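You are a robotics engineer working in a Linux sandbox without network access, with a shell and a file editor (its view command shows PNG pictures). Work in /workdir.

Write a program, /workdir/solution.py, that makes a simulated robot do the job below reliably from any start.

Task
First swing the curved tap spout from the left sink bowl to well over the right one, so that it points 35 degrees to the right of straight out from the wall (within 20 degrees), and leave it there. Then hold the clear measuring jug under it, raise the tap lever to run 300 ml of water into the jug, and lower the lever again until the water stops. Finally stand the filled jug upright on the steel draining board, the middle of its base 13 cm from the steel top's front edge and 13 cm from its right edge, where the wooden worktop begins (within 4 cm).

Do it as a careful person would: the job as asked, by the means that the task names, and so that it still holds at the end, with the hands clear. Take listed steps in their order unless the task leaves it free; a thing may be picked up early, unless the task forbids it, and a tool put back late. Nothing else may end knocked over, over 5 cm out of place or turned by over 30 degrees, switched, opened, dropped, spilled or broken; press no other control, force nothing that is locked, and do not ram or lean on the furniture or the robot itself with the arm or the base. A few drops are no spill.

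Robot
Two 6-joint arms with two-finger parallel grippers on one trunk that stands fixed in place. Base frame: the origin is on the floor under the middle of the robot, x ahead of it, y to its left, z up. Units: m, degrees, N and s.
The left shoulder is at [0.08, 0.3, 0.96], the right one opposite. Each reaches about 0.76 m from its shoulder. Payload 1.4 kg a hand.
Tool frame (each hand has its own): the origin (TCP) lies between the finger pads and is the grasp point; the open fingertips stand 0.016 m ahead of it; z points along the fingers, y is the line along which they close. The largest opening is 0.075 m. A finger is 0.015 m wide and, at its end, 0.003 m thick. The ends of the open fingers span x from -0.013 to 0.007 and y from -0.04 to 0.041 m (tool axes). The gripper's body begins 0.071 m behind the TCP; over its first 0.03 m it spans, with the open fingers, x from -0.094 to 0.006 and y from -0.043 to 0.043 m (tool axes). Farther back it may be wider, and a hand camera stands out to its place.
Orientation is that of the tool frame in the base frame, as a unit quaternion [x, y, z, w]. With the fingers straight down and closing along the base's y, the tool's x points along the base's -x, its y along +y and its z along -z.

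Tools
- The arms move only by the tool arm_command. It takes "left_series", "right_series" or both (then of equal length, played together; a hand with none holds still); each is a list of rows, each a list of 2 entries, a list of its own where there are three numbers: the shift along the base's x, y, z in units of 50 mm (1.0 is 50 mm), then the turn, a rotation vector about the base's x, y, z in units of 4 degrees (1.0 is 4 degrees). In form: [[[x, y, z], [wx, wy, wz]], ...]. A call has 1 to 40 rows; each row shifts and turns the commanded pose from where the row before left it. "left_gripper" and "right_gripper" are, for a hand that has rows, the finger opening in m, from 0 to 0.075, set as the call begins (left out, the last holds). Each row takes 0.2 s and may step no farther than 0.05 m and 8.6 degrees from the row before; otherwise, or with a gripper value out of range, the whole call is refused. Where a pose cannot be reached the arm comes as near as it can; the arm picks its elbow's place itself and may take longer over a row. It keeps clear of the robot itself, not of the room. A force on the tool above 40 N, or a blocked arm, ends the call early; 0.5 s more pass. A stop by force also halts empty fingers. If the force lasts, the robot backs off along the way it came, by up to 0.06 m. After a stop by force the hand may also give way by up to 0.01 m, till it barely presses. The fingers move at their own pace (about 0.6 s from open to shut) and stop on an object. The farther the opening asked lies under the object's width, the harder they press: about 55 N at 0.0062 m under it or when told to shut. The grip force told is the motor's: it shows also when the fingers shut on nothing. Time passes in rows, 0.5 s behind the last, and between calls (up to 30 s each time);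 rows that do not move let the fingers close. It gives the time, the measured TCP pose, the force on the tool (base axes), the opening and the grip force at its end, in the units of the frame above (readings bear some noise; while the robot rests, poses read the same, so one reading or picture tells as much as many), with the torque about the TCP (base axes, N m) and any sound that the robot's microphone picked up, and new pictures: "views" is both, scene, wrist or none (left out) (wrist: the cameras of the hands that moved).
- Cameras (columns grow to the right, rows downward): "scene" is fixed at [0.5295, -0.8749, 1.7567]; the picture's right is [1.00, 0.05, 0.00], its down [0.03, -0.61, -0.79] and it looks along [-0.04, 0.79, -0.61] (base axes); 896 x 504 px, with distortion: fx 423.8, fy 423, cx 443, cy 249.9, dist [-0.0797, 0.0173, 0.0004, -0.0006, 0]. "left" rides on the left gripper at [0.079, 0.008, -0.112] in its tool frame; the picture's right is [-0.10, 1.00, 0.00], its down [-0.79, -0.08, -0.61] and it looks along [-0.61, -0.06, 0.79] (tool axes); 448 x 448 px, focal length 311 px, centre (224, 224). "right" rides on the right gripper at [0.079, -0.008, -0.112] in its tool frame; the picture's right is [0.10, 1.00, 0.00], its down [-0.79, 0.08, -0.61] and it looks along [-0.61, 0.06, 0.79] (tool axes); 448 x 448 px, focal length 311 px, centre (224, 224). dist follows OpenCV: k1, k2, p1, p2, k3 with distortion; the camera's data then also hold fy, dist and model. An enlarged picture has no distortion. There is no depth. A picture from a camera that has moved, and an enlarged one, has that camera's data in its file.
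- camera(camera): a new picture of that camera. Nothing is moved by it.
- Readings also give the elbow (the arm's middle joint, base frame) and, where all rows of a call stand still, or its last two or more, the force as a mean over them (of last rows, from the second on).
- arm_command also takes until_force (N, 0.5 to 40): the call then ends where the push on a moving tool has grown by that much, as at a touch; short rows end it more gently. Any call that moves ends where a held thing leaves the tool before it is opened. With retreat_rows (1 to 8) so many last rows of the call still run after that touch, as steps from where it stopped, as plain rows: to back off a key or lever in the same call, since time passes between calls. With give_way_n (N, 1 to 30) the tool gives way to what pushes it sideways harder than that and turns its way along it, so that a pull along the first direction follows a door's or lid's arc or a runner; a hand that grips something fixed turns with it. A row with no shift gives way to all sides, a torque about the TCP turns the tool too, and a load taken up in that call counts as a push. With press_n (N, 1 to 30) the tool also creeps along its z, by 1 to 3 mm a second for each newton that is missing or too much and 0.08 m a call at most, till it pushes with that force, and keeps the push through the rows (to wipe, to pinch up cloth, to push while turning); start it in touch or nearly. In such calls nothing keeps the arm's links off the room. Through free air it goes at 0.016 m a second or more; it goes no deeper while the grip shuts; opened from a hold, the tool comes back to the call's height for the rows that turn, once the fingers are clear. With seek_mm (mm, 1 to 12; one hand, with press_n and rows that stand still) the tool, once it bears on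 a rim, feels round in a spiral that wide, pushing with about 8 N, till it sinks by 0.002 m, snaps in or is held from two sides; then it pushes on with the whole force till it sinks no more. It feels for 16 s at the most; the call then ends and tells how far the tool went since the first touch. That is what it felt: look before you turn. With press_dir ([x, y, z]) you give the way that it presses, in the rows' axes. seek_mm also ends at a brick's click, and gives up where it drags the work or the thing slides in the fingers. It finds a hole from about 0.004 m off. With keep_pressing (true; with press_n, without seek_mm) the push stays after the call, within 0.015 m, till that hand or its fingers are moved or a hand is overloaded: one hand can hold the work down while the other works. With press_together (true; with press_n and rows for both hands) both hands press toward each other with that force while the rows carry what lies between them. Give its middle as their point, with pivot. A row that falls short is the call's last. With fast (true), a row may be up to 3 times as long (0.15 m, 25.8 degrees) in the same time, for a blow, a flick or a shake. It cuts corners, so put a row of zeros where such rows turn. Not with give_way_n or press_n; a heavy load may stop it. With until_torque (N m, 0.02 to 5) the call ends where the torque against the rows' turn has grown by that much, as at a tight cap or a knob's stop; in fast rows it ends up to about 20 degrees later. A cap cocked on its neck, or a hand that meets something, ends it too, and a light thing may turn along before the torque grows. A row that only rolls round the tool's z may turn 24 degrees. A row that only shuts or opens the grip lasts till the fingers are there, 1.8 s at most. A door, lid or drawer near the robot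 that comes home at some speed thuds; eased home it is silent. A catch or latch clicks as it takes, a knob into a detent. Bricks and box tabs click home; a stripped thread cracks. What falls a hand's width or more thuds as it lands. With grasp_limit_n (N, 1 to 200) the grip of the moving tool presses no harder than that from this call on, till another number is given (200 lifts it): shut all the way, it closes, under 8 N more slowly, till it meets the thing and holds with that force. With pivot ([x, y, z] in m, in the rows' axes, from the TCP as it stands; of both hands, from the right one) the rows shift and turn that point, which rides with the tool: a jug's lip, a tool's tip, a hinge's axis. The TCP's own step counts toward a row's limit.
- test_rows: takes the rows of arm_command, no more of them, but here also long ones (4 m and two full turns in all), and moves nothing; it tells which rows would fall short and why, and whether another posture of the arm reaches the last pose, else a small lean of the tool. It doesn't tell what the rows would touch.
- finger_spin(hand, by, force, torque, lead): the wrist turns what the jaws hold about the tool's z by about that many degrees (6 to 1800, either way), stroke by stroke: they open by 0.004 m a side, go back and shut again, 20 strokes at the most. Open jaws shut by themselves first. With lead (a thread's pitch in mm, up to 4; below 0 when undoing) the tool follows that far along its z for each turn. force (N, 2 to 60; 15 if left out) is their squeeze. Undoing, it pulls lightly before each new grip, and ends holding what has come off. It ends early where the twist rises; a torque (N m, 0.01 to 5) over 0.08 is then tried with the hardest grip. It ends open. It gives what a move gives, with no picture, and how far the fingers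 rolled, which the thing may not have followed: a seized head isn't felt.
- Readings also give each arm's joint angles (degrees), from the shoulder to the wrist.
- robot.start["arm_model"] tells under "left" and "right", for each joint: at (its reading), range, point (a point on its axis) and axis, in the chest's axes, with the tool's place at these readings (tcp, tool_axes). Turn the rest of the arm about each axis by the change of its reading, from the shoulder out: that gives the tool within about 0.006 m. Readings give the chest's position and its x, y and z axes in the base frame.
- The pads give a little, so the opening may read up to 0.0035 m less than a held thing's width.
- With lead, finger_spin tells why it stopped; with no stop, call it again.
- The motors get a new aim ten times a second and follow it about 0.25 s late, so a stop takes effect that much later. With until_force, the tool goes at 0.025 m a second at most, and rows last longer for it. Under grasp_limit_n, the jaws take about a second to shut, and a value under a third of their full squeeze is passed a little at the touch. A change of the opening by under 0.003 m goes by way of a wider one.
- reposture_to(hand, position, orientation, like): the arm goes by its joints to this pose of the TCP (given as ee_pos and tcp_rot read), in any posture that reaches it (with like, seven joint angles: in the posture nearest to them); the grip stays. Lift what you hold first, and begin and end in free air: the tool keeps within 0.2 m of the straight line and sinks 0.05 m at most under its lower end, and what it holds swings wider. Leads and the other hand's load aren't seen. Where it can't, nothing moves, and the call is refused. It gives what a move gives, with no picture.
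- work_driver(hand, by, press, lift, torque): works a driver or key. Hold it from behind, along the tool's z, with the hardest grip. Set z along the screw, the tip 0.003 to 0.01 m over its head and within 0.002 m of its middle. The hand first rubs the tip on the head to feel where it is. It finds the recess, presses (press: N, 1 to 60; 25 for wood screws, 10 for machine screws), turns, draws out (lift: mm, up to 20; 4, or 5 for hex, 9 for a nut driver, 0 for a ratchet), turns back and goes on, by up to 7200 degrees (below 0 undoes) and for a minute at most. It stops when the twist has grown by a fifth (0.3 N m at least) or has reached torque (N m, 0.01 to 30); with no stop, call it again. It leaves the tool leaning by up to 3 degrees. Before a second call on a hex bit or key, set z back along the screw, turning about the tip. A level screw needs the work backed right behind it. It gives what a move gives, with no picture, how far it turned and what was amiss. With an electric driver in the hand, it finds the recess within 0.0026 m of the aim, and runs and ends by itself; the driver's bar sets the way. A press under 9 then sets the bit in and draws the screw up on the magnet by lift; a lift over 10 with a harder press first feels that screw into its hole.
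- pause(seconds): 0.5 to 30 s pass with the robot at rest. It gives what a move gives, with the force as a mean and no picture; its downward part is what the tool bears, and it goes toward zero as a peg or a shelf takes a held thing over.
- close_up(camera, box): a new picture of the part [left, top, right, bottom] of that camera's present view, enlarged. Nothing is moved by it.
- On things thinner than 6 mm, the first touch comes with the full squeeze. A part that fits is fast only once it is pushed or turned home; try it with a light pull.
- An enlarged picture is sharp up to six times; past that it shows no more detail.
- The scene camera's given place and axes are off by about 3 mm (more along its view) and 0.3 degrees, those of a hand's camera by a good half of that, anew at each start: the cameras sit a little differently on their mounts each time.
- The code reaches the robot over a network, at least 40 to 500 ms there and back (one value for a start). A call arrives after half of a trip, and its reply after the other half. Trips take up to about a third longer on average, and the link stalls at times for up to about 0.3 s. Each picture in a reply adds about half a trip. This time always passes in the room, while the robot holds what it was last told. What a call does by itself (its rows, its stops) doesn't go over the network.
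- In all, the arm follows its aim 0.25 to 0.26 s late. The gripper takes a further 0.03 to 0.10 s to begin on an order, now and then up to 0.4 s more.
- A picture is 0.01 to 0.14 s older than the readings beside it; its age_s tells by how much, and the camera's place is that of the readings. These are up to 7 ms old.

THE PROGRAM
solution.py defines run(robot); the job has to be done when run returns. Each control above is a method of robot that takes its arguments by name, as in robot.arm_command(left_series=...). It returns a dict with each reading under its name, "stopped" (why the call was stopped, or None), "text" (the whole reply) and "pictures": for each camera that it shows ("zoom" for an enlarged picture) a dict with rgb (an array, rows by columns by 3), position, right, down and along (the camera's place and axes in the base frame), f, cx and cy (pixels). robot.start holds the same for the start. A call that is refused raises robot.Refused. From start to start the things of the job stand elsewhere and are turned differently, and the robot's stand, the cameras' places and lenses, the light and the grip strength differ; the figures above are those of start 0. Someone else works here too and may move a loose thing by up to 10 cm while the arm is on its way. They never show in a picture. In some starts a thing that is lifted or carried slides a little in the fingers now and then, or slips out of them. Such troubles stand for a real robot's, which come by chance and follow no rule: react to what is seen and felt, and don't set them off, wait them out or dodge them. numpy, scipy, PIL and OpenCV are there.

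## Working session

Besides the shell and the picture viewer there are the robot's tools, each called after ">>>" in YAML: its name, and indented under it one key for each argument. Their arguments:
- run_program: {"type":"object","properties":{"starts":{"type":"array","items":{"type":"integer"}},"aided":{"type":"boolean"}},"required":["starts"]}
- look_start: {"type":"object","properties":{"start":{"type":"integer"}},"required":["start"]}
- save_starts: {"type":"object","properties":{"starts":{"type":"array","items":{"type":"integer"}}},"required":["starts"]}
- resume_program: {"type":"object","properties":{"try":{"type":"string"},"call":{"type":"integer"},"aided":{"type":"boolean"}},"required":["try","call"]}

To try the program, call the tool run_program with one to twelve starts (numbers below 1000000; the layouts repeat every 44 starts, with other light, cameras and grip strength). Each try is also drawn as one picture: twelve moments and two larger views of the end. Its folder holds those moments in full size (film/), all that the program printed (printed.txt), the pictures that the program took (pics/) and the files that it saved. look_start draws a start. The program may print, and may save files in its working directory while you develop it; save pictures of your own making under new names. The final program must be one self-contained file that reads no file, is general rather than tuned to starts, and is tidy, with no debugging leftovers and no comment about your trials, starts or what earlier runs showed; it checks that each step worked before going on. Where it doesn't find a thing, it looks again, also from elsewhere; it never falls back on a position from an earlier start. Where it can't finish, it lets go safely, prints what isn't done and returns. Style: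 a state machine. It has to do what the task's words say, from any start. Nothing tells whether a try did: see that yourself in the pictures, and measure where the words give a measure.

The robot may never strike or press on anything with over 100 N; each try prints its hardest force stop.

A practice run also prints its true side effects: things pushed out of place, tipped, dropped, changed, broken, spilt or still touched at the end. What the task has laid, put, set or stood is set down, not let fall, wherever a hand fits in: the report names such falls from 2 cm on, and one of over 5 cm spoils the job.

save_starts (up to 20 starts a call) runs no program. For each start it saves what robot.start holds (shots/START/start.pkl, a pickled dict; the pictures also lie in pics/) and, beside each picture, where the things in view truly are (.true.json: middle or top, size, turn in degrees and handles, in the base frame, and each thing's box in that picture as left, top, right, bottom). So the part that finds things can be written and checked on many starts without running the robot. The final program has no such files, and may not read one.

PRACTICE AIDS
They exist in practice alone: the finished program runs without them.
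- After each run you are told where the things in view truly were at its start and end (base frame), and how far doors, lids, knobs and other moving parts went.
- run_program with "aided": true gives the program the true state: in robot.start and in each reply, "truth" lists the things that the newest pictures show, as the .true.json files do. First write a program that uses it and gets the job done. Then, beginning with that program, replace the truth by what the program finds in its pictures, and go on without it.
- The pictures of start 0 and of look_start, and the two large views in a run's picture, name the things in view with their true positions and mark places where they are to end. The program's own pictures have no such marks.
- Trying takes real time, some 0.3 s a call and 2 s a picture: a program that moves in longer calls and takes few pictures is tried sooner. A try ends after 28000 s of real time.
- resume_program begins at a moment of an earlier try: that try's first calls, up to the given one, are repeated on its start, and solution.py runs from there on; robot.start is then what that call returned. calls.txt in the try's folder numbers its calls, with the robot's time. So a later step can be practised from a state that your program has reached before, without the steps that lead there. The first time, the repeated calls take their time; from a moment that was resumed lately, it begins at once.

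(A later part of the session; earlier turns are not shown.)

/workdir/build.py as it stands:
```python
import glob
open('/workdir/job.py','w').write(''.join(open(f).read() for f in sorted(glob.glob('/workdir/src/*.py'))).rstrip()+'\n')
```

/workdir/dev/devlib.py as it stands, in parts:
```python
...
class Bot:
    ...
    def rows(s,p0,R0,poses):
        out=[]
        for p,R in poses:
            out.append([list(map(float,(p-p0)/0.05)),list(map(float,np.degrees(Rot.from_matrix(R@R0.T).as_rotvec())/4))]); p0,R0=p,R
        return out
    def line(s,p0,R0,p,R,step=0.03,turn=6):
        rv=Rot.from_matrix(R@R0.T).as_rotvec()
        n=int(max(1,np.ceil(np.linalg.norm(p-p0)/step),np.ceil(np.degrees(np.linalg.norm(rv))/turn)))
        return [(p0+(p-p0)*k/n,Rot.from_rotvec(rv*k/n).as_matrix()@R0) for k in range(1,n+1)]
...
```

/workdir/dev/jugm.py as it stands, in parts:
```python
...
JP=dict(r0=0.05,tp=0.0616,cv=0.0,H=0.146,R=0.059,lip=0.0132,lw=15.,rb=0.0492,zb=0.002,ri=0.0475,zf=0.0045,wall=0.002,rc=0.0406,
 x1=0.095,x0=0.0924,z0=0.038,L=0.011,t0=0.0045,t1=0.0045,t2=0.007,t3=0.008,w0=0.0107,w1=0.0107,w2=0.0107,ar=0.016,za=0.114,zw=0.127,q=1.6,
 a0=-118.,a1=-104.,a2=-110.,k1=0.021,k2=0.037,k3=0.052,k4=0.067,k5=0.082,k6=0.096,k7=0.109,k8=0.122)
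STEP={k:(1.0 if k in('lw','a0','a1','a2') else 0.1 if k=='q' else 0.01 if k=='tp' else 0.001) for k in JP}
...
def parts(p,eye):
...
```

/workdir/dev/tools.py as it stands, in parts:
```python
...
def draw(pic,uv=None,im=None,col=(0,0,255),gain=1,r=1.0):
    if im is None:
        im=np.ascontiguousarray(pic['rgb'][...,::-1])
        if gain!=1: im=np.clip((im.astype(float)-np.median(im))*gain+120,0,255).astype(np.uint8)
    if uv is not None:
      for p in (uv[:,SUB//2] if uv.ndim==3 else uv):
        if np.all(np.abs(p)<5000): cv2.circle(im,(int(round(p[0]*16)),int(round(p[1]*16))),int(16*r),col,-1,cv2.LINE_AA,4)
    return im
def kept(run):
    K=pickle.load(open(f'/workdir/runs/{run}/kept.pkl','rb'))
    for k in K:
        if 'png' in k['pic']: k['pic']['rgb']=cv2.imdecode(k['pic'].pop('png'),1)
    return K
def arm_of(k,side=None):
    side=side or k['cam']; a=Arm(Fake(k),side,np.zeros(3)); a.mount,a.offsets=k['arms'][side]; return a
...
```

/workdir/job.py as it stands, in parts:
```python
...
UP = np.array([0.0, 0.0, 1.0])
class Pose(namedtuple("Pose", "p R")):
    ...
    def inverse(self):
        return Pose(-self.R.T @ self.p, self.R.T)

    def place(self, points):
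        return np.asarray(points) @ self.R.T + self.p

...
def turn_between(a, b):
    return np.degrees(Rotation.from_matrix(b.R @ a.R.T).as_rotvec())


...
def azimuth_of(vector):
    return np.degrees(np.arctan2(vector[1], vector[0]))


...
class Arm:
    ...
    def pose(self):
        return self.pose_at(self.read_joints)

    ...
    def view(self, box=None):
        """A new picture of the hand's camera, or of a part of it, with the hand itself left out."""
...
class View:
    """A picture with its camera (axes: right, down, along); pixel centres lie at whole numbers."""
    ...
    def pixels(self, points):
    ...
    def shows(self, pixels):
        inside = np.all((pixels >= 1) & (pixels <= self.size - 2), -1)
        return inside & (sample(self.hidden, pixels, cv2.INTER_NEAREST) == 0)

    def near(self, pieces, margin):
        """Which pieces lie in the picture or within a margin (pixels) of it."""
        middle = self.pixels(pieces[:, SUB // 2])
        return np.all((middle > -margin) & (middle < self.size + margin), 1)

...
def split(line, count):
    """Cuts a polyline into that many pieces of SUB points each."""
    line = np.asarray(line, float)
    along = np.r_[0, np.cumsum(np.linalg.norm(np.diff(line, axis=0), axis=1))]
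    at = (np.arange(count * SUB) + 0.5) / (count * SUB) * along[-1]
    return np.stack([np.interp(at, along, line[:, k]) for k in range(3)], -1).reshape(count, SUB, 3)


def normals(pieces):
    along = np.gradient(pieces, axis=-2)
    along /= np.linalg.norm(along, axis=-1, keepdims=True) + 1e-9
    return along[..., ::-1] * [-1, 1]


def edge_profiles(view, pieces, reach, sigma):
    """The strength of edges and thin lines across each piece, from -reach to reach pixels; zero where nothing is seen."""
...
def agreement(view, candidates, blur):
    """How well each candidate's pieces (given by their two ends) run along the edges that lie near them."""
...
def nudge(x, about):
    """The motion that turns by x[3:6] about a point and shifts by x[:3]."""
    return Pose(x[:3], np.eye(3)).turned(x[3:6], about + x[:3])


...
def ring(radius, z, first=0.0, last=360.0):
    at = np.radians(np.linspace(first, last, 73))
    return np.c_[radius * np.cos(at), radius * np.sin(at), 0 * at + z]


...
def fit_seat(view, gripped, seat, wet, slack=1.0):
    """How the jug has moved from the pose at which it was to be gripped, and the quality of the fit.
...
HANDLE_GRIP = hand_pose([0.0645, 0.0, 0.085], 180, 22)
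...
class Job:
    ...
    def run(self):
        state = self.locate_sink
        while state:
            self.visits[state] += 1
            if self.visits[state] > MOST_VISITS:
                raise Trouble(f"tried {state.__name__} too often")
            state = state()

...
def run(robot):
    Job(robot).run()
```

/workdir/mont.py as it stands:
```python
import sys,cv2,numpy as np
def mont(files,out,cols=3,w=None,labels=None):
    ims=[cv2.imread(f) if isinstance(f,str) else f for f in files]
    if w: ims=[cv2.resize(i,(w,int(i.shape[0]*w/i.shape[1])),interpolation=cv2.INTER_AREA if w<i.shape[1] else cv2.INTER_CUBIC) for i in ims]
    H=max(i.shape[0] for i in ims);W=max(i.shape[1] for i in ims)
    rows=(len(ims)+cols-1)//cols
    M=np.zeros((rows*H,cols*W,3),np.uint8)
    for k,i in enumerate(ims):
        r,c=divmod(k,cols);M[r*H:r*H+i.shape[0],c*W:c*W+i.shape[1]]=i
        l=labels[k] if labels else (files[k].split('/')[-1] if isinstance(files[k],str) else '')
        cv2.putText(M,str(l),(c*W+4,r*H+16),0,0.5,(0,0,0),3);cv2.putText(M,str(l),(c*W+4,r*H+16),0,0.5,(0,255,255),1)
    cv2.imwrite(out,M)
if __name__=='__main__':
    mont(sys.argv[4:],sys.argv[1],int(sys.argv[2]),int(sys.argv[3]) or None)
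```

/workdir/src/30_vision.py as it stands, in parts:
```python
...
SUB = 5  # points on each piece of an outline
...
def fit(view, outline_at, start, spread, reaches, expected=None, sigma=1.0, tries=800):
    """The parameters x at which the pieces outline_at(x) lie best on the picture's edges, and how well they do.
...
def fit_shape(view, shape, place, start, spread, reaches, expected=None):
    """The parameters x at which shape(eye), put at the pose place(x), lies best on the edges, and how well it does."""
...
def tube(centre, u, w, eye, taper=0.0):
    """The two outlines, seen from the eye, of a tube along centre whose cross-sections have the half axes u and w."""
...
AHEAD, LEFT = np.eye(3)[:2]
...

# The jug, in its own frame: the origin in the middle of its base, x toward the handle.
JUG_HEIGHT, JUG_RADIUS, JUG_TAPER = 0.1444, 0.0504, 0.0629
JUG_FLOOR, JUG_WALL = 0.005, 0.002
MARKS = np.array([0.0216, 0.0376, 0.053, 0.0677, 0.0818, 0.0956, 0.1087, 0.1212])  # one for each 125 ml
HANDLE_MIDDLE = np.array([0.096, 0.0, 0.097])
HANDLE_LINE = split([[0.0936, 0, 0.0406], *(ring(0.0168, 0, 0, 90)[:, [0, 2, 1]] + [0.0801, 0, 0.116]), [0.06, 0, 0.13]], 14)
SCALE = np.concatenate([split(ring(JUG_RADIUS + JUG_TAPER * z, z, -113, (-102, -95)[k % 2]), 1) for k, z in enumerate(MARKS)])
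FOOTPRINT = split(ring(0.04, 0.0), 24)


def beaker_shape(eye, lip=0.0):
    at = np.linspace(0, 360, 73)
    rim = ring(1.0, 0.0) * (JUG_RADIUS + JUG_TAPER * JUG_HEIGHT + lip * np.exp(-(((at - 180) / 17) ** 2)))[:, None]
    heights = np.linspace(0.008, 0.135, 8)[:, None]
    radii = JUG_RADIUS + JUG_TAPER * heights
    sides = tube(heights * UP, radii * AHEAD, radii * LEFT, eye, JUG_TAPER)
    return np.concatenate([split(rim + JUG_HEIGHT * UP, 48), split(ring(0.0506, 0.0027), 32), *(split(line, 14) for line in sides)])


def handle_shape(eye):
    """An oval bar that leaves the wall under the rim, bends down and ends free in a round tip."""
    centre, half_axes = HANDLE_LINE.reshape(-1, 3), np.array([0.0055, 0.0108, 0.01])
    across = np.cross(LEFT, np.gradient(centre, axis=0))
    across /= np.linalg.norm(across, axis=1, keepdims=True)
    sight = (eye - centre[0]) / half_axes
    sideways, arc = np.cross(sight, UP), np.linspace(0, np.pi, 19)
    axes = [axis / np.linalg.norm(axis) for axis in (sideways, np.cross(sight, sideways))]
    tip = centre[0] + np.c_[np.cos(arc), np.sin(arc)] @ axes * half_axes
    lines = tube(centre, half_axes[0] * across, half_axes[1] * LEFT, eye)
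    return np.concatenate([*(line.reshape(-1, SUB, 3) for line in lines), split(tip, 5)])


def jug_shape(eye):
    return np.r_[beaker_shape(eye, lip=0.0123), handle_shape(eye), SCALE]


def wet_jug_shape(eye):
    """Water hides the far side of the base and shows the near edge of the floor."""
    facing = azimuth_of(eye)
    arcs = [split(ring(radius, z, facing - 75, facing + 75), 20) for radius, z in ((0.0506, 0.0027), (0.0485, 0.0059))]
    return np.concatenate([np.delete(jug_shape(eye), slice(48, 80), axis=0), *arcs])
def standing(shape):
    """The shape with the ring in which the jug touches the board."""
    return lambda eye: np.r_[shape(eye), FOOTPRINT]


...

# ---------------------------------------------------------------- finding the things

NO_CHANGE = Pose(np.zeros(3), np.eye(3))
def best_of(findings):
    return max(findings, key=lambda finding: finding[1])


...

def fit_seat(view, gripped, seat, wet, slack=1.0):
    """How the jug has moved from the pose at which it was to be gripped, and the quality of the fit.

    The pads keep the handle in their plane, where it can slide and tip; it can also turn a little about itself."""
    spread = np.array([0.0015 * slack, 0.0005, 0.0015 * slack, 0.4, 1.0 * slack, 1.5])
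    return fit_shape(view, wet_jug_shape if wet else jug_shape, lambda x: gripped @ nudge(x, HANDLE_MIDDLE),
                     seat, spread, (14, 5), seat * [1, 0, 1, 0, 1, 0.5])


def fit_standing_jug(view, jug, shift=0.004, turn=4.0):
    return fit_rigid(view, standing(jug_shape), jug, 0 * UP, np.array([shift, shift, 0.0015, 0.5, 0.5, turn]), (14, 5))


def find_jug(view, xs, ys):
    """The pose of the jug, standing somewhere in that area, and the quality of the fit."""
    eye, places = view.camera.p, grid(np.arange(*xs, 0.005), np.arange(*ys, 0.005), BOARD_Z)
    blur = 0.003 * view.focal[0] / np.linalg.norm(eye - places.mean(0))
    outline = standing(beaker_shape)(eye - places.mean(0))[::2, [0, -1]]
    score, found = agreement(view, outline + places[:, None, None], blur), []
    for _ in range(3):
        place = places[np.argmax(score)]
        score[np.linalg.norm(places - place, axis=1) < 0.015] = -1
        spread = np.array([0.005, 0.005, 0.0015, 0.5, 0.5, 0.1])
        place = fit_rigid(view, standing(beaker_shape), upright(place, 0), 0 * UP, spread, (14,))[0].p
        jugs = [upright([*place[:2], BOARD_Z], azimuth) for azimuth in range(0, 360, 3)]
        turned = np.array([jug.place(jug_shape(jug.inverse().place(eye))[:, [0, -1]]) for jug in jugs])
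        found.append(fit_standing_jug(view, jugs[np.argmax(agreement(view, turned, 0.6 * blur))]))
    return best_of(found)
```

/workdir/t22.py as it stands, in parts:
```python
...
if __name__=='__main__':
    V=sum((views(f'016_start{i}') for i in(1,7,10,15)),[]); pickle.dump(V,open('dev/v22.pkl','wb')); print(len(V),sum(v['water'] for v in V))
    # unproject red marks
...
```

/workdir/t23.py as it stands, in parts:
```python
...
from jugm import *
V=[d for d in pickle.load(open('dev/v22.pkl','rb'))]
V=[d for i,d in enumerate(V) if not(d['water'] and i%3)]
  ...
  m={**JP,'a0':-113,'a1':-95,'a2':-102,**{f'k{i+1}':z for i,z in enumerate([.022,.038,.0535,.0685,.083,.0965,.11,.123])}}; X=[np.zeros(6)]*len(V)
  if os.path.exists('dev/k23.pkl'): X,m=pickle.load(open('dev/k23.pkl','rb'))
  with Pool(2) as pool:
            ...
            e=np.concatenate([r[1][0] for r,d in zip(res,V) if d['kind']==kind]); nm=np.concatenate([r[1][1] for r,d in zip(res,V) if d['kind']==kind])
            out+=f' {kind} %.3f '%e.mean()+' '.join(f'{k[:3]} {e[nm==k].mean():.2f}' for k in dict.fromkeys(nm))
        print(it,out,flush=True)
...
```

View /workdir/v/a.png

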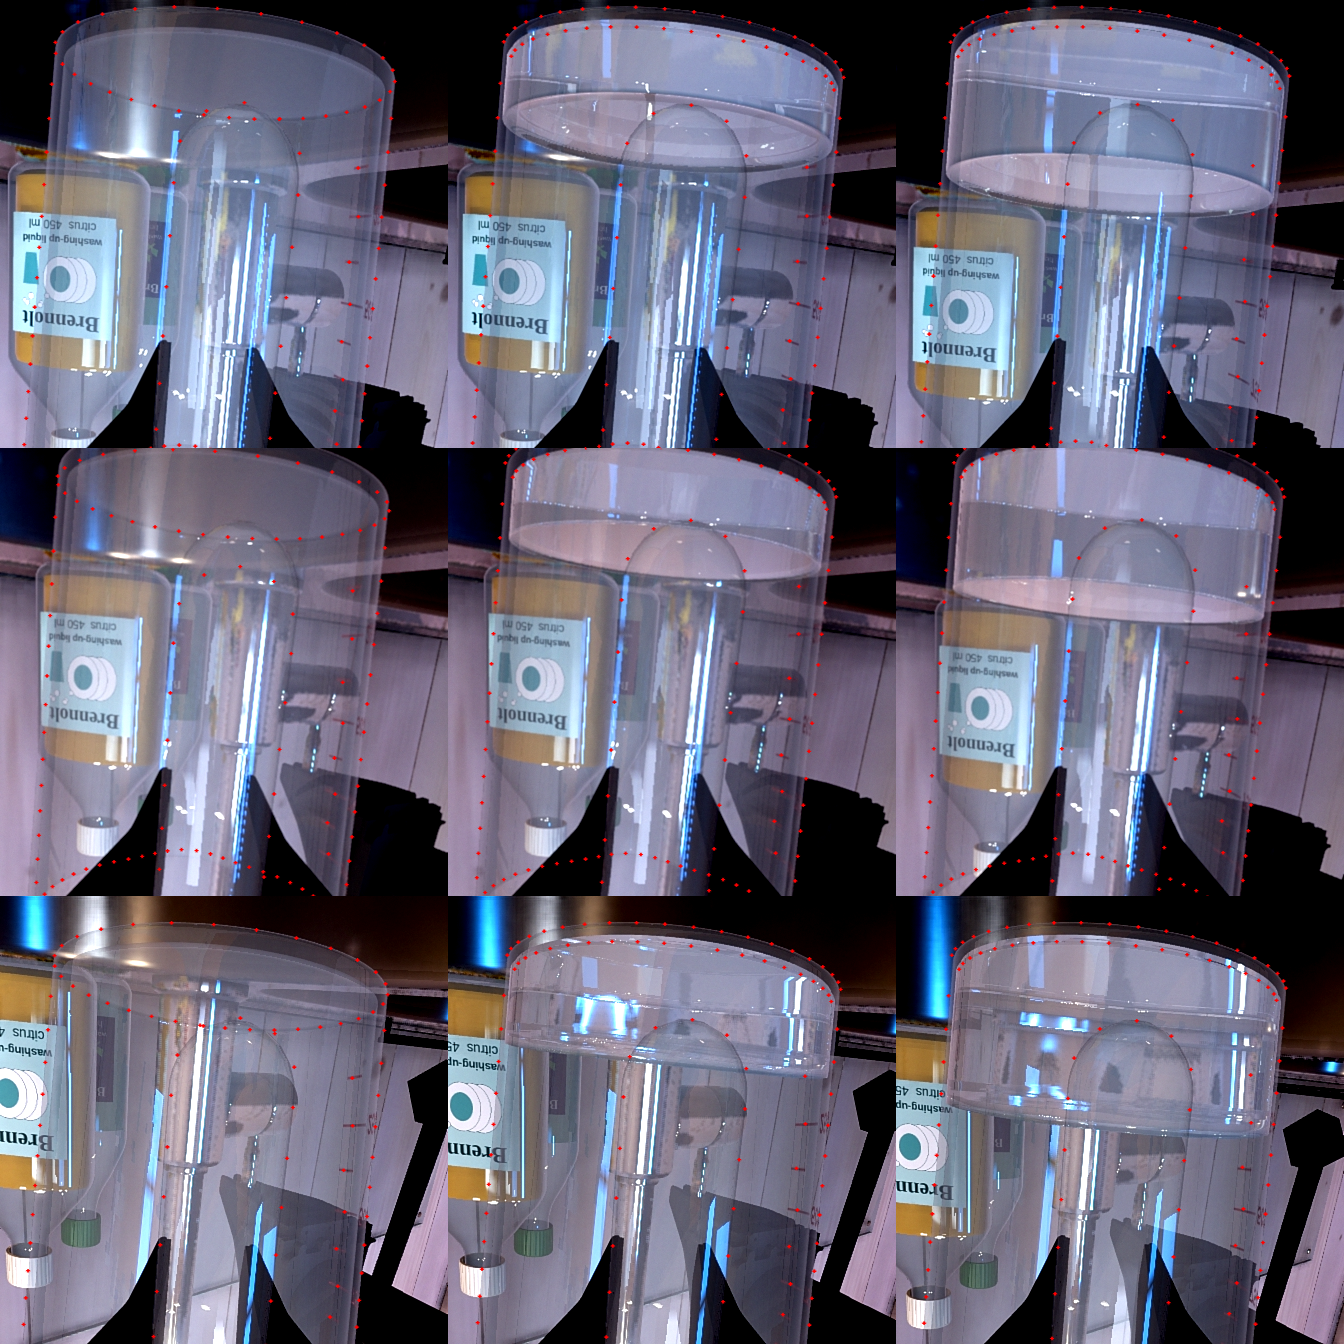

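```bash
cd /workdir && cat > t26.py <<'EOF'
import sys; sys.path.insert(0,'dev')
from jugm import *
import jugm
def views(run):
    K=kept(run); out=[]; seat=None; n=0
    for k,k2 in zip(K,K[1:]+K[-1:]):
        if k['cam']=='right' and k['held'] is not None:
            a=arm_of(k); a.mount,a.offsets=k2['arms']['right']; v=a.view(); n+='water' in k['tag']; wet=n>2
            if seat is None:
                P=HANDLE_GRIP@k['held']; seat=np.r_[P.place(HANDLE_MIDDLE)-HANDLE_MIDDLE,turn_between(NO_CHANGE,P)]*[1,0,1,0,1,0]
            if run[-2:]=='10' and len(out)==2: seat=np.array([-.003,0,-.0065,0,-1.4,0])
            G=a.pose@HANDLE_GRIP.inverse(); seat,q=fit_seat(v,G,seat,wet,0.5)
            if q>0.12: out.append(dict(run=run,pic=k['pic'],cam=v.camera,hidden=v.hidden,G=G,seat=seat,water=wet,zoom=k['zoom'],kind='held'))
    return out
KEYS=list(JP)+['rw','zww']; STEP.update(rw=.001,zww=.001)
def parts2(m,eye):
    P=parts(m,eye); f=azimuth_of(eye); P['wet']=split(ring(m['rw'],m['zww'],f-75,f+75),20); P.pop('inner'); return P
def lin(args):
    i,x,m,refit=args; d=V[i]; v=View(d['pic'],NO_CHANGE); v.camera=d['cam']; v.hidden=d['hidden']; held=d['kind']=='held'
    sp=np.array([.002,.002,.0012,.4,.4,1.0]) if not held else np.array([.002,.001,.002,.4,1.5,1.5])
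    def P(x,m):
        A=d['G']@nudge(x,HANDLE_MIDDLE*held); return A.place(np.concatenate(list(parts2(m,A.inverse().place(v.camera.p)).values())))
    p0=P(x,m); keep=v.near(p0,0)
    if held or v.camera.p[2]<1.05: keep&=NAMES!='contact'
    keep&=NAMES!=('floor' if d['water'] else 'wet')
    if d['water']:
        dist=np.linalg.norm(p0[:,2]-v.camera.p,axis=1); keep&=~((NAMES=='base')&(dist>dist[NAMES=='base'].mean()))
    at=lambda x,m=m:v.pixels(P(x,m)[keep]); x0=d['seat']*[1,0,1,0,1,0]
    if refit: x,_=fit(v,at,x,sp/2,(5,),x0,tries=600)
    uv=at(x); n=normals(uv)[:,2]; R=RR+(2 if d['zoom'] else 0); E=edge_profiles(v,uv,12,1.0); sh=v.shows(uv)[:,2]; e0=E[:,12]; EE=E; E=E[:,12-R-1:12+R+2]
    k=1+np.argmax(E[:,1:-1],1); r=np.arange(len(E)); a,b,cc=E[r,k-1],E[r,k],E[r,k+1]; ok=(b>0.05)&(b>=a)&(b>=cc)
    dd=k-R-1+0.5*(a-cc)/np.minimum(a-2*b+cc,-1e-6)
    Jx=np.array([((at(x+e)-uv)[:,2]*n).sum(-1)*100 for e in np.diag(sp/100)]).T
    Jm=np.array([((at(x,{**m,key:m[key]+STEP[key]*.02})-uv)[:,2]*n).sum(-1)*50 for key in KEYS]).T
    ok&=np.abs(Jx).max(1)<100
    return x,(e0[sh],NAMES[keep][sh]),sp,dd[ok],Jx[ok],Jm[ok],b[ok],uv,x0
RR=int(sys.argv[2])
m=pickle.load(open('dev/k23.pkl','rb'))[1]; m.update(rw=.0485,zww=.0059,ri=.046,zf=.0058,t0=.0055,t1=.0055,t2=.0055,t3=.0055,q=2.)
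NAMES=np.concatenate([[k]*len(v) for k,v in parts2(m,np.array([.3,.1,.2])).items()])
if not os.path.exists('dev/v26.pkl'):
    V=sum((views(f'016_start{i}') for i in(7,10,15)),[]); V=[d for i,d in enumerate(V) if not d['water'] or d['zoom']]
    X0=pickle.load(open('dev/k23.pkl','rb'))[0]; V0=[d for i,d in enumerate(pickle.load(open('dev/v22.pkl','rb'))) if not(d['water'] and i%3)]
    for d,x in zip(V0,X0):
        if d['kind']=='stand': d.update(G=nudge(x,d['J'].p)@d['J'],seat=np.zeros(6)); V.append(d)
    pickle.dump(V,open('dev/v26.pkl','wb'))
V=pickle.load(open('dev/v26.pkl','rb')); X=[d['seat'] for d in V]
if os.path.exists('dev/k26.pkl'): X,m=pickle.load(open('dev/k26.pkl','rb'))
with Pool(2) as pool:
    for it in range(int(sys.argv[1])):
        res=pool.map(lin,[(i,X[i],m,it%2==0) for i in range(len(V))]); dm=np.zeros(len(KEYS)); dx=[np.zeros(6) for r in res]
        for _ in range(6):
            H=np.eye(len(KEYS)); g=np.zeros(len(KEYS)); keepers=[]
            for (x,q,sp,d,Jx,Jm,b,uv,x0),e in zip(res,dx):
                w=b/(1+((d-Jx@e-Jm@dm)/(0.4*RR))**2)
                A=np.linalg.inv(Jx.T*w@Jx+np.eye(6)); B=Jx.T*w@Jm; u=Jx.T*w@d-(x-x0)/sp
                H+=Jm.T*w@Jm-B.T@A@B; g+=Jm.T*w@d-B.T@A@u; keepers.append((A,B,u))
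            dm=np.linalg.solve(H,g); dx=[A@(u-B@dm) for A,B,u in keepers]
        X=[r[0]+e*r[2] for r,e in zip(res,dx)]
        for key,d in zip(KEYS,dm): m[key]+=d*STEP[key]
        pickle.dump((X,m),open('dev/k26.pkl','wb')); out=''
        for kind in 'stand','held':
            e=np.concatenate([r[1][0] for r,d in zip(res,V) if d['kind']==kind]); nm=np.concatenate([r[1][1] for r,d in zip(res,V) if d['kind']==kind])
            out+=f' {kind} %.3f '%e.mean()+' '.join(f'{k[:3]} {e[nm==k].mean():.2f}' for k in dict.fromkeys(nm))
        if it%3==0: print(it,out,flush=True)
print({k:round(float(m[k]),4) for k in KEYS})
ims=[]
for i in [i for i,d in enumerate(V) if d['zoom'] and d['kind']=='held' and not d['water']][:2]:
    ims.append(draw(None,res[i][7]*2+.5,cv2.resize(draw(V[i]['pic'],gain=3),None,fx=2,fy=2,interpolation=cv2.INTER_CUBIC),r=1.8)[:560])
mont(ims,'v/a.png',2)
EOF
time python3 t26.py 7 3; python3 t26.py 7 2
```

```text
0  stand 0.175 rim 0.20 bas 0.12 flo 0.09 con 0.30 sid 0.20 han 0.19 tip 0.13 tic 0.18 held 0.181 rim 0.06 bas 0.21 flo 0.13 sid 0.23 han 0.20 tip 0.14 tic 0.17 wet 0.14
3  stand 0.174 rim 0.20 bas 0.12 flo 0.08 con 0.29 sid 0.20 han 0.19 tip 0.14 tic 0.17 held 0.209 rim 0.08 bas 0.22 flo 0.16 sid 0.22 han 0.20 tip 0.16 tic 0.18 wet 0.36
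6  stand 0.175 rim 0.20 bas 0.12 flo 0.09 con 0.29 sid 0.20 han 0.19 tip 0.13 tic 0.17 held 0.210 rim 0.09 bas 0.22 flo 0.16 sid 0.22 han 0.22 tip 0.17 tic 0.18 wet 0.36
{'r0': 0.0505, 'tp': 0.0631, 'cv': -0.0002, 'H': 0.1445, 'R': 0.0595, 'lip': 0.0123, 'lw': 17.3468, 'rb': 0.0507, 'zb': 0.0029, 'ri': 0.045, 'zf': 0.0049, 'wall': 0.0, 'rc': 0.0402, 'x1': 0.097, 'x0': 0.0938, 'z0': 0.0426, 'L': 0.0113, 't0': 0.0063, 't1': 0.0059, 't2': 0.0053, 't3': 0.0041, 'w0': 0.011, 'w1': 0.0109, 'w2': 0.0109, 'ar': 0.0172, 'za': 0.1158, 'zw': 0.1319, 'q': 2.0981, 'a0': -112.9969, 'a1': -94.9973, 'a2': -101.9995, 'k1': 0.0221, 'k2': 0.0376, 'k3': 0.0533, 'k4': 0.068, 'k5': 0.082, 'k6': 0.0958, 'k7': 0.1087, 'k8': 0.121, 'rw': 0.0489, 'zww': 0.0048}
0  stand 0.174 rim 0.20 bas 0.12 flo 0.09 con 0.29 sid 0.20 han 0.19 tip 0.13 tic 0.17 held 0.210 rim 0.09 bas 0.22 flo 0.16 sid 0.22 han 0.22 tip 0.17 tic 0.18 wet 0.36
3  stand 0.173 rim 0.20 bas 0.12 flo 0.08 con 0.30 sid 0.20 han 0.19 tip 0.14 tic 0.17 held 0.209 rim 0.09 bas 0.22 flo 0.15 sid 0.22 han 0.21 tip 0.17 tic 0.19 wet 0.37
6  stand 0.174 rim 0.20 bas 0.12 flo 0.08 con 0.30 sid 0.20 han 0.19 tip 0.14 tic 0.17 held 0.209 rim 0.09 bas 0.22 flo 0.15 sid 0.22 han 0.22 tip 0.16 tic 0.19 wet 0.36
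{'r0': 0.0506, 'tp': 0.063, 'cv': -0.0002, 'H': 0.1445, 'R': 0.0595, 'lip': 0.0122, 'lw': 17.3413, 'rb': 0.0507, 'zb': 0.0026, 'ri': 0.0445, 'zf': 0.0046, 'wall': 0.0, 'rc': 0.0401, 'x1': 0.097, 'x0': 0.0937, 'z0': 0.0423, 'L': 0.0114, 't0': 0.0063, 't1': 0.006, 't2': 0.0052, 't3': 0.0038, 'w0': 0.011, 'w1': 0.0109, 'w2': 0.0109, 'ar': 0.0172, 'za': 0.1157, 'zw': 0.1319, 'q': 2.1312, 'a0': -112.9967, 'a1': -94.9969, 'a2': -101.9998, 'k1': 0.0217, 'k2': 0.0376, 'k3': 0.0532, 'k4': 0.068, 'k5': 0.082, 'k6': 0.0957, 'k7': 0.1087, 'k8': 0.121, 'rw': 0.049, 'zww': 0.0046}
real	1m31.362s
user	2m41.955s
sys	0m0.934s
```

View /workdir/v/a.png

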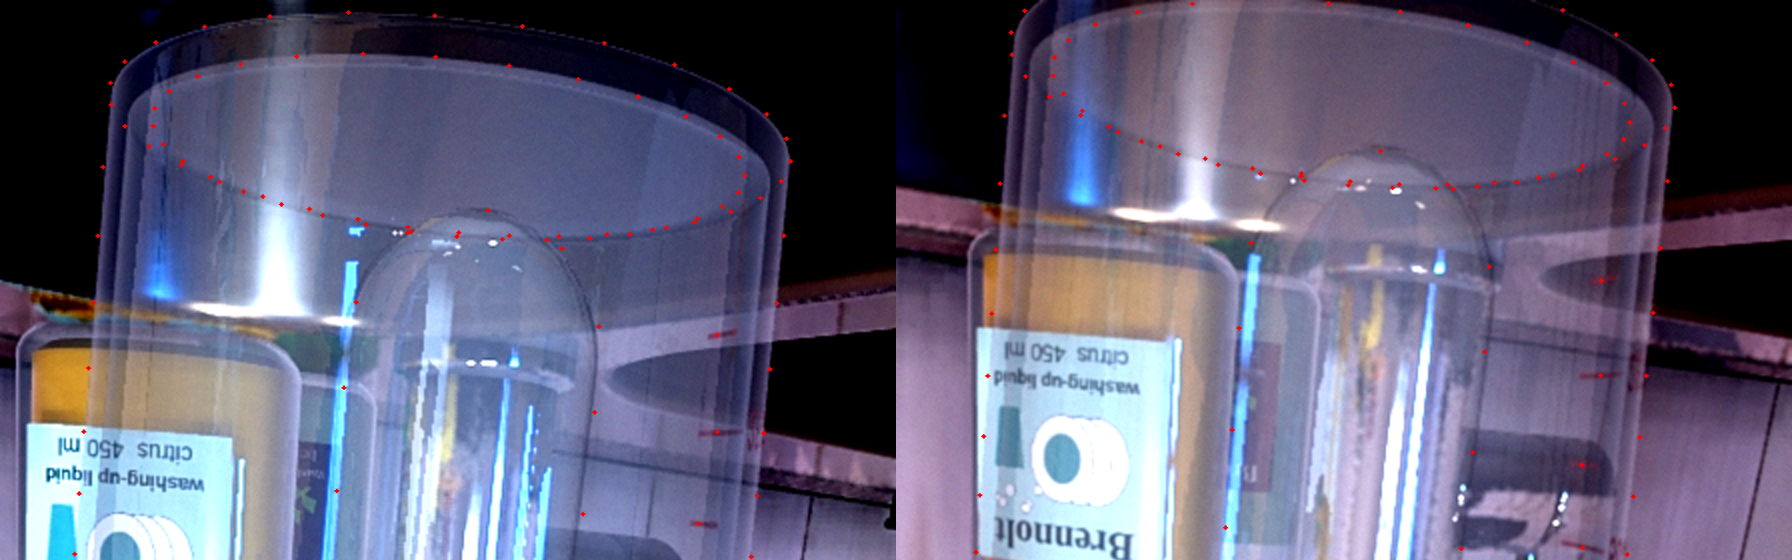

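```bash
cd /workdir && python3 - <<'EOF'
s=open('src/30_vision.py').read()
a=s.index("# The jug, in its own frame"); b=s.index("# ---------------------------------------------------------------- finding the things")
new='''# The jug, in its own frame: the origin in the middle of its base, x toward the handle.
JUG_HEIGHT, JUG_RADIUS, JUG_TAPER = 0.1445, 0.0505, 0.0625
JUG_FLOOR, JUG_WALL = 0.0047, 0.0018
MARKS = np.array([0.0216, 0.0376, 0.0532, 0.068, 0.082, 0.0957, 0.1087, 0.121])  # one for each 125 ml
HANDLE_MIDDLE = np.array([0.096, 0.0, 0.097])
HANDLE_LINE = split([[0.0937, 0, 0.0423], *(ring(0.0172, 0, 0, 90)[:, [0, 2, 1]] + [0.0798, 0, 0.1157]), [0.06, 0, 0.132]], 14)
RIM = ring(1.0, 0.0) * (0.0595 + 0.0122 * np.exp(-((np.linspace(-180, 180, 73) / 17) ** 2)))[:, None] + JUG_HEIGHT * UP
SCALE = np.concatenate([split(ring(JUG_RADIUS + JUG_TAPER * z, z, -113, (-102, -95)[k % 2]), 1) for k, z in enumerate(MARKS)])


def wall_shape(eye):
    heights = np.linspace(0.008, 0.135, 8)[:, None]
    radii = JUG_RADIUS + JUG_TAPER * heights
    return np.concatenate([split(line, 14) for line in tube(heights * UP, radii * AHEAD, radii * LEFT, eye, JUG_TAPER)])


def handle_shape(eye):
    """An oval bar that leaves the wall under the rim, bends down and ends free in a round tip."""
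    centre, half_axes = HANDLE_LINE.reshape(-1, 3), np.array([0.006, 0.011, 0.0114])
    across = np.cross(LEFT, np.gradient(centre, axis=0))
    across /= np.linalg.norm(across, axis=1, keepdims=True)
    sight = (eye - centre[0]) / half_axes
    sideways, arc = np.cross(sight, UP), np.linspace(0, np.pi, 19)
    axes = [axis / np.linalg.norm(axis) for axis in (sideways, np.cross(sight, sideways))]
    tip = centre[0] + np.c_[np.cos(arc), np.sin(arc)] @ axes * half_axes
    lines = tube(centre, half_axes[0] * across, half_axes[1] * LEFT, eye)
    return np.concatenate([*(line.reshape(-1, SUB, 3) for line in lines), split(tip, 6)])


def beaker_shape(eye, rim=ring(0.0595, JUG_HEIGHT)):
    """The standing jug without its handle, with the ring in which it touches the board."""
    return np.r_[split(rim, 48), split(ring(0.0507, 0.0026), 32), split(ring(0.04, 0.0), 24), wall_shape(eye)]


def jug_shape(eye):
    return np.r_[beaker_shape(eye, RIM), handle_shape(eye), SCALE]


def held_shape(eye, wet):
    """The jug as the hand that holds it sees it. Water hides the far side of the base and fills the floor's corner."""
    floor = ring(0.049, JUG_FLOOR, -75, 75) if wet else ring(0.048, 0.006, -75, 75)
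    base = split(ring(0.0507, 0.0026, -75, 75), 16) if wet else split(ring(0.0507, 0.0026), 36)
    return np.r_[base, split(floor, 16), wall_shape(eye), handle_shape(eye), SCALE]


def surface_shape(level, up):
    """The edge of the water that stands at that level on the jug's axis; up is given in the jug's frame."""
    out = ring(1.0, 0.0)
    slope = -out @ up / up[2]
    radius = (JUG_RADIUS - JUG_WALL + JUG_TAPER * level) / (1 - JUG_TAPER * slope)
    return split(out * radius[:, None] + np.outer(level + slope * radius, UP), 48)


def level_of(volume):
    return np.interp(volume, 125.0 * np.arange(len(MARKS) + 1), np.r_[JUG_FLOOR, MARKS])


'''
s=s[:a]+new+s[b:]
s=s.replace("standing(jug_shape)","jug_shape").replace("standing(beaker_shape)","beaker_shape")
a=s.index("def fit_seat"); b=s.index("def fit_standing_jug")
s=s[:a]+'''def fit_seat(view, gripped, seat, wet):
    """How the jug has moved from the pose at which it was to be gripped, and the quality of the fit.

    The pads keep the handle in their plane, where it can slide and tip; it can also turn a little about itself."""
    spread, expected = np.array([0.0015, 0.0005, 0.002, 0.4, 1.2, 1.5]), seat * [1, 0, 1, 0, 1, 0.5]
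    return best_of(fit_shape(view, lambda eye: held_shape(eye, wet), lambda x: gripped @ nudge(x, HANDLE_MIDDLE),
                             seat + [0, 0, slide, 0, 0, 0], spread, (14, 5), expected) for slide in (0, -0.004, -0.008))


'''+s[b:]
open('src/30_vision.py','w').write(s)
EOF
python3 build.py
cat > t25.py <<'EOF'
import sys; sys.path.insert(0,'dev')
from tools import *
def seq(run):
    K=kept(run); out=[]; seat=None; ims=[]; n=0; W=[]
    for k,k2 in zip(K,K[1:]+K[-1:]):
        if k['cam']=='right' and k['held'] is not None:
            a=arm_of(k); a.mount,a.offsets=k2['arms']['right']; v=a.view(); n+='water' in k['tag']; wet=n>2
            if seat is None:
                P=HANDLE_GRIP@k['held']; seat=np.r_[P.place(HANDLE_MIDDLE)-HANDLE_MIDDLE,turn_between(NO_CHANGE,P)]*[1,0,1,0,1,0]
            G=a.pose@HANDLE_GRIP.inverse(); t0=time.time()
            seat,q=fit_seat(v,G,seat,wet); J=G@nudge(seat,HANDLE_MIDDLE)
            t=k['truth']['measuring jug']
            out.append(f"{run[4:]} {k['tag'][:12]:12s} z{int(k['zoom'])} q {q:.2f} seat {(seat*[1000,1000,1000,1,1,1]).round(1)} tilt {np.degrees(np.arccos(J.R[2,2])):.1f}/{t['tilt']} foot {1000*(J.place(ring(.05,0))[:,2].min()-t['foot_top_z'][0]):.0f} {time.time()-t0:.1f}s")
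            if k['zoom']: W.append((v,J,k['pic']))
    return out,W
if __name__=='__main__':
    with Pool(2) as p: R=p.map(seq,['016_start7','016_start10','016_start15'])
    for o,i in R: print('\n'.join(o[:6]+o[7:18:4]+o[18:]))
    pickle.dump([w for o,w in R],open('dev/w25.pkl','wb'))
EOF
time python3 t25.py
cat > t27.py <<'EOF'
import sys; sys.path.insert(0,'dev')
from tools import *
import matplotlib; 
EOF
python3 t27.py
```

```text
start7 take_jug/loo z0 q 0.16 seat [-4.1  0.6 -3.9  0.   0.8  0.1] tilt 2.0/0 foot -2 0.6s
start7 hold_under_s z0 q 0.18 seat [-5.3  1.  -3.8 -0.   0.5  0.2] tilt 2.5/4 foot 3 0.7s
start7 hold_under_s z0 q 0.24 seat [-4.   1.1 -2.8  0.   0.2  0.4] tilt 3.9/4 foot 5 0.8s
start7 hold_under_s z0 q 0.24 seat [-3.4  0.9 -2.4  0.  -0.2 -0.2] tilt 1.7/3 foot 2 0.7s
start7 fill/water_v z0 q 0.25 seat [-3.5  1.  -3.   0.3  0.   0.3] tilt 1.5/3 foot 1 0.7s
start7 fill/water_v z1 q 0.27 seat [-3.9  1.2 -4.   0.   0.4  0.3] tilt 1.1/3 foot 1 0.5s
start7 fill/water_v z1 q 0.23 seat [-5.3  0.7 -1.4  0.  -0.9 -0.1] tilt 2.3/3 foot 1 0.3s
start7 fill/water_v z1 q 0.29 seat [-4.6  0.7 -3.4  0.   0.  -0.1] tilt 2.3/3 foot 2 0.3s
start7 fill/water_v z1 q 0.30 seat [-4.7  0.4 -3.  -0.  -0.  -0.1] tilt 3.3/4 foot 3 0.6s
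start7 leave_spout/ z0 q 0.22 seat [-5.2  0.5 -2.8 -0.2 -0.  -0.3] tilt 4.1/5 foot 2 0.6s
start7 stand_jug/lo z0 q 0.22 seat [-4.9  0.8 -2.6 -0.   0.2 -0. ] tilt 3.5/4 foot 3 0.5s
start7 stand_jug/lo z0 q 0.20 seat [-3.3  0.7 -2.7  0.2  0.7  0.3] tilt 2.4/4 foot 6 0.4s
start10 take_jug/loo z0 q 0.20 seat [-4.8  0.  -7.   0.1  1.4 -0.4] tilt 1.4/0 foot -3 0.4s
start10 hold_under_s z0 q 0.20 seat [-5.3  0.2 -7.5 -0.3  1.7 -0. ] tilt 0.9/2 foot 2 0.5s
start10 hold_under_s z0 q 0.20 seat [-4.1  0.7 -6.4 -0.2 -1.3 -0.2] tilt 2.8/3 foot 3 0.5s
start10 hold_under_s z0 q 0.21 seat [-3.9  0.1 -5.6 -0.2 -1.6 -0.4] tilt 2.2/1 foot 1 0.6s
start10 fill/water_v z0 q 0.20 seat [-2.8 -0.1 -5.3  0.  -1.6 -0.2] tilt 2.3/2 foot 0 0.4s
start10 fill/water_v z1 q 0.23 seat [-3.2  0.4 -5.7 -0.4 -1.7 -0. ] tilt 2.3/2 foot -0 0.4s
start10 fill/water_v z1 q 0.23 seat [-3.   0.3 -5.4 -0.2 -1.3 -0. ] tilt 2.6/2 foot 1 0.4s
start10 fill/water_v z1 q 0.23 seat [-3.2 -0.1 -5.7 -0.  -1.2 -0.1] tilt 1.7/1 foot -0 0.5s
start10 fill/water_v z1 q 0.25 seat [-2.9  0.3 -6.9 -0.2 -0.7 -0.1] tilt 1.4/1 foot 0 0.4s
start10 leave_spout/ z0 q 0.22 seat [-3.1 -0.4 -6.7  0.  -0.7  0.1] tilt 0.6/1 foot 1 0.4s
start10 stand_jug/lo z0 q 0.18 seat [-2.9  0.1 -6.7  0.2 -0.7  0.3] tilt 6.3/5 foot 3 0.3s
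start10 stand_jug/lo z0 q 0.12 seat [-1.   0.5 -8.2  0.6 -2.3  0.2] tilt 4.4/4 foot 12 0.4s
start15 take_jug/loo z0 q 0.15 seat [-4.6  0.6  0.1  0.2  0.7 -0.2] tilt 1.2/0 foot -1 0.8s
start15 hold_under_s z0 q 0.16 seat [-5.1  0.7 -0.6 -0.   1.2  0.2] tilt 3.0/4 foot 2 0.6s
start15 hold_under_s z0 q 0.25 seat [-5.   0.9 -0.8  0.   1.2  0. ] tilt 3.5/4 foot 27 0.6s
start15 hold_under_s z0 q 0.21 seat [-5.   0.1 -1.5  0.   1.2 -0.4] tilt 7.3/6 foot 5 0.6s
start15 hold_under_s z0 q 0.14 seat [-4.6  0.5  0.5  0.2  1.5  0.1] tilt 12.2/11 foot 9 0.8s
start15 fill/water_v z0 q 0.16 seat [-4.   1.  -1.   0.3  1.2  0.1] tilt 12.3/11 foot 9 0.8s
start15 fill/water_v z0 q 0.22 seat [-4.   0.2 -0.4  0.1  0.9  0.1] tilt 12.0/11 foot 9 0.6s
start15 fill/water_v z0 q 0.20 seat [-3.1  0.9 -0.3  0.2  1.   0.1] tilt 10.1/9 foot 8 0.4s
start15 fill/water_v z0 q 0.20 seat [-5.7  0.3 -0.4  0.2  0.4 -0.2] tilt 8.4/8 foot 6 0.4s
start15 fill/water_v z1 q 0.24 seat [-4.2  0.5 -0.4  0.   1.1 -0.1] tilt 8.7/7 foot 7 0.5s
start15 leave_spout/ z0 q 0.20 seat [-4.2  0.2 -0.2  0.   0.9 -0.3] tilt 8.0/7 foot 7 0.4s
start15 stand_jug/lo z0 q 0.20 seat [-3.6  0.7 -0.7  0.2 -2.3  0.3] tilt 2.8/4 foot 5 0.5s
start15 stand_jug/lo z0 q 0.22 seat [-4.5  0.1  0.   0.4 -5.   0.2] tilt 3.7/5 foot 5 0.4s
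real	0m23.430s
user	0m33.963s
sys	0m0.577s
Traceback (most recent call last):
  File "/workdir/t27.py", line 3, in <module>
    import matplotlib;
    ^^^^^^^^^^^^^^^^^
ModuleNotFoundError: No module named 'matplotlib'
```

```bash
cd /workdir && cat > t27.py <<'EOF'
import sys; sys.path.insert(0,'dev')
from tools import *
W=pickle.load(open('dev/w25.pkl','rb')); rows=[]; ims=[]
vols=np.arange(4,500,2.)
for w in W:
    for n,(v,J,pic) in enumerate(w):
        C=np.array([J.place(surface_shape(level_of(x),J.R[2]))[:,[0,-1]] for x in vols])
        near=np.r_[0:10,38:48]; far=np.r_[14:34]
        a,b=agreement(v,C[:,near],1.0),agreement(v,C[:,far],1.0)
        im=np.full((110,500,3),255,np.uint8)
        for s,c in (a,(0,0,255)),(b,(255,0,0)),((a+b)/2,(0,0,0)): cv2.polylines(im,[np.c_[vols,90-s*200].astype(np.int32)],False,c,1,cv2.LINE_AA)
        best=vols[np.argmax(a+b)]; cv2.putText(im,f'{best:.0f}',(440,20),0,.6,(0,120,0),2); im[-1]=0; im[:,::100]//=2; rows.append(im)
        if n in(1,4,6): ims.append(draw(pic,v.pixels(J.place(surface_shape(level_of(best),J.R[2]))),gain=2,r=1.3)[:300])
cv2.imwrite('v/b.png',np.hstack([np.vstack(rows[7*i:7*i+7]) for i in range(3)])); mont(ims,'v/a.png',3)
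EOF
python3 t27.py
```

```text
(no output)
```

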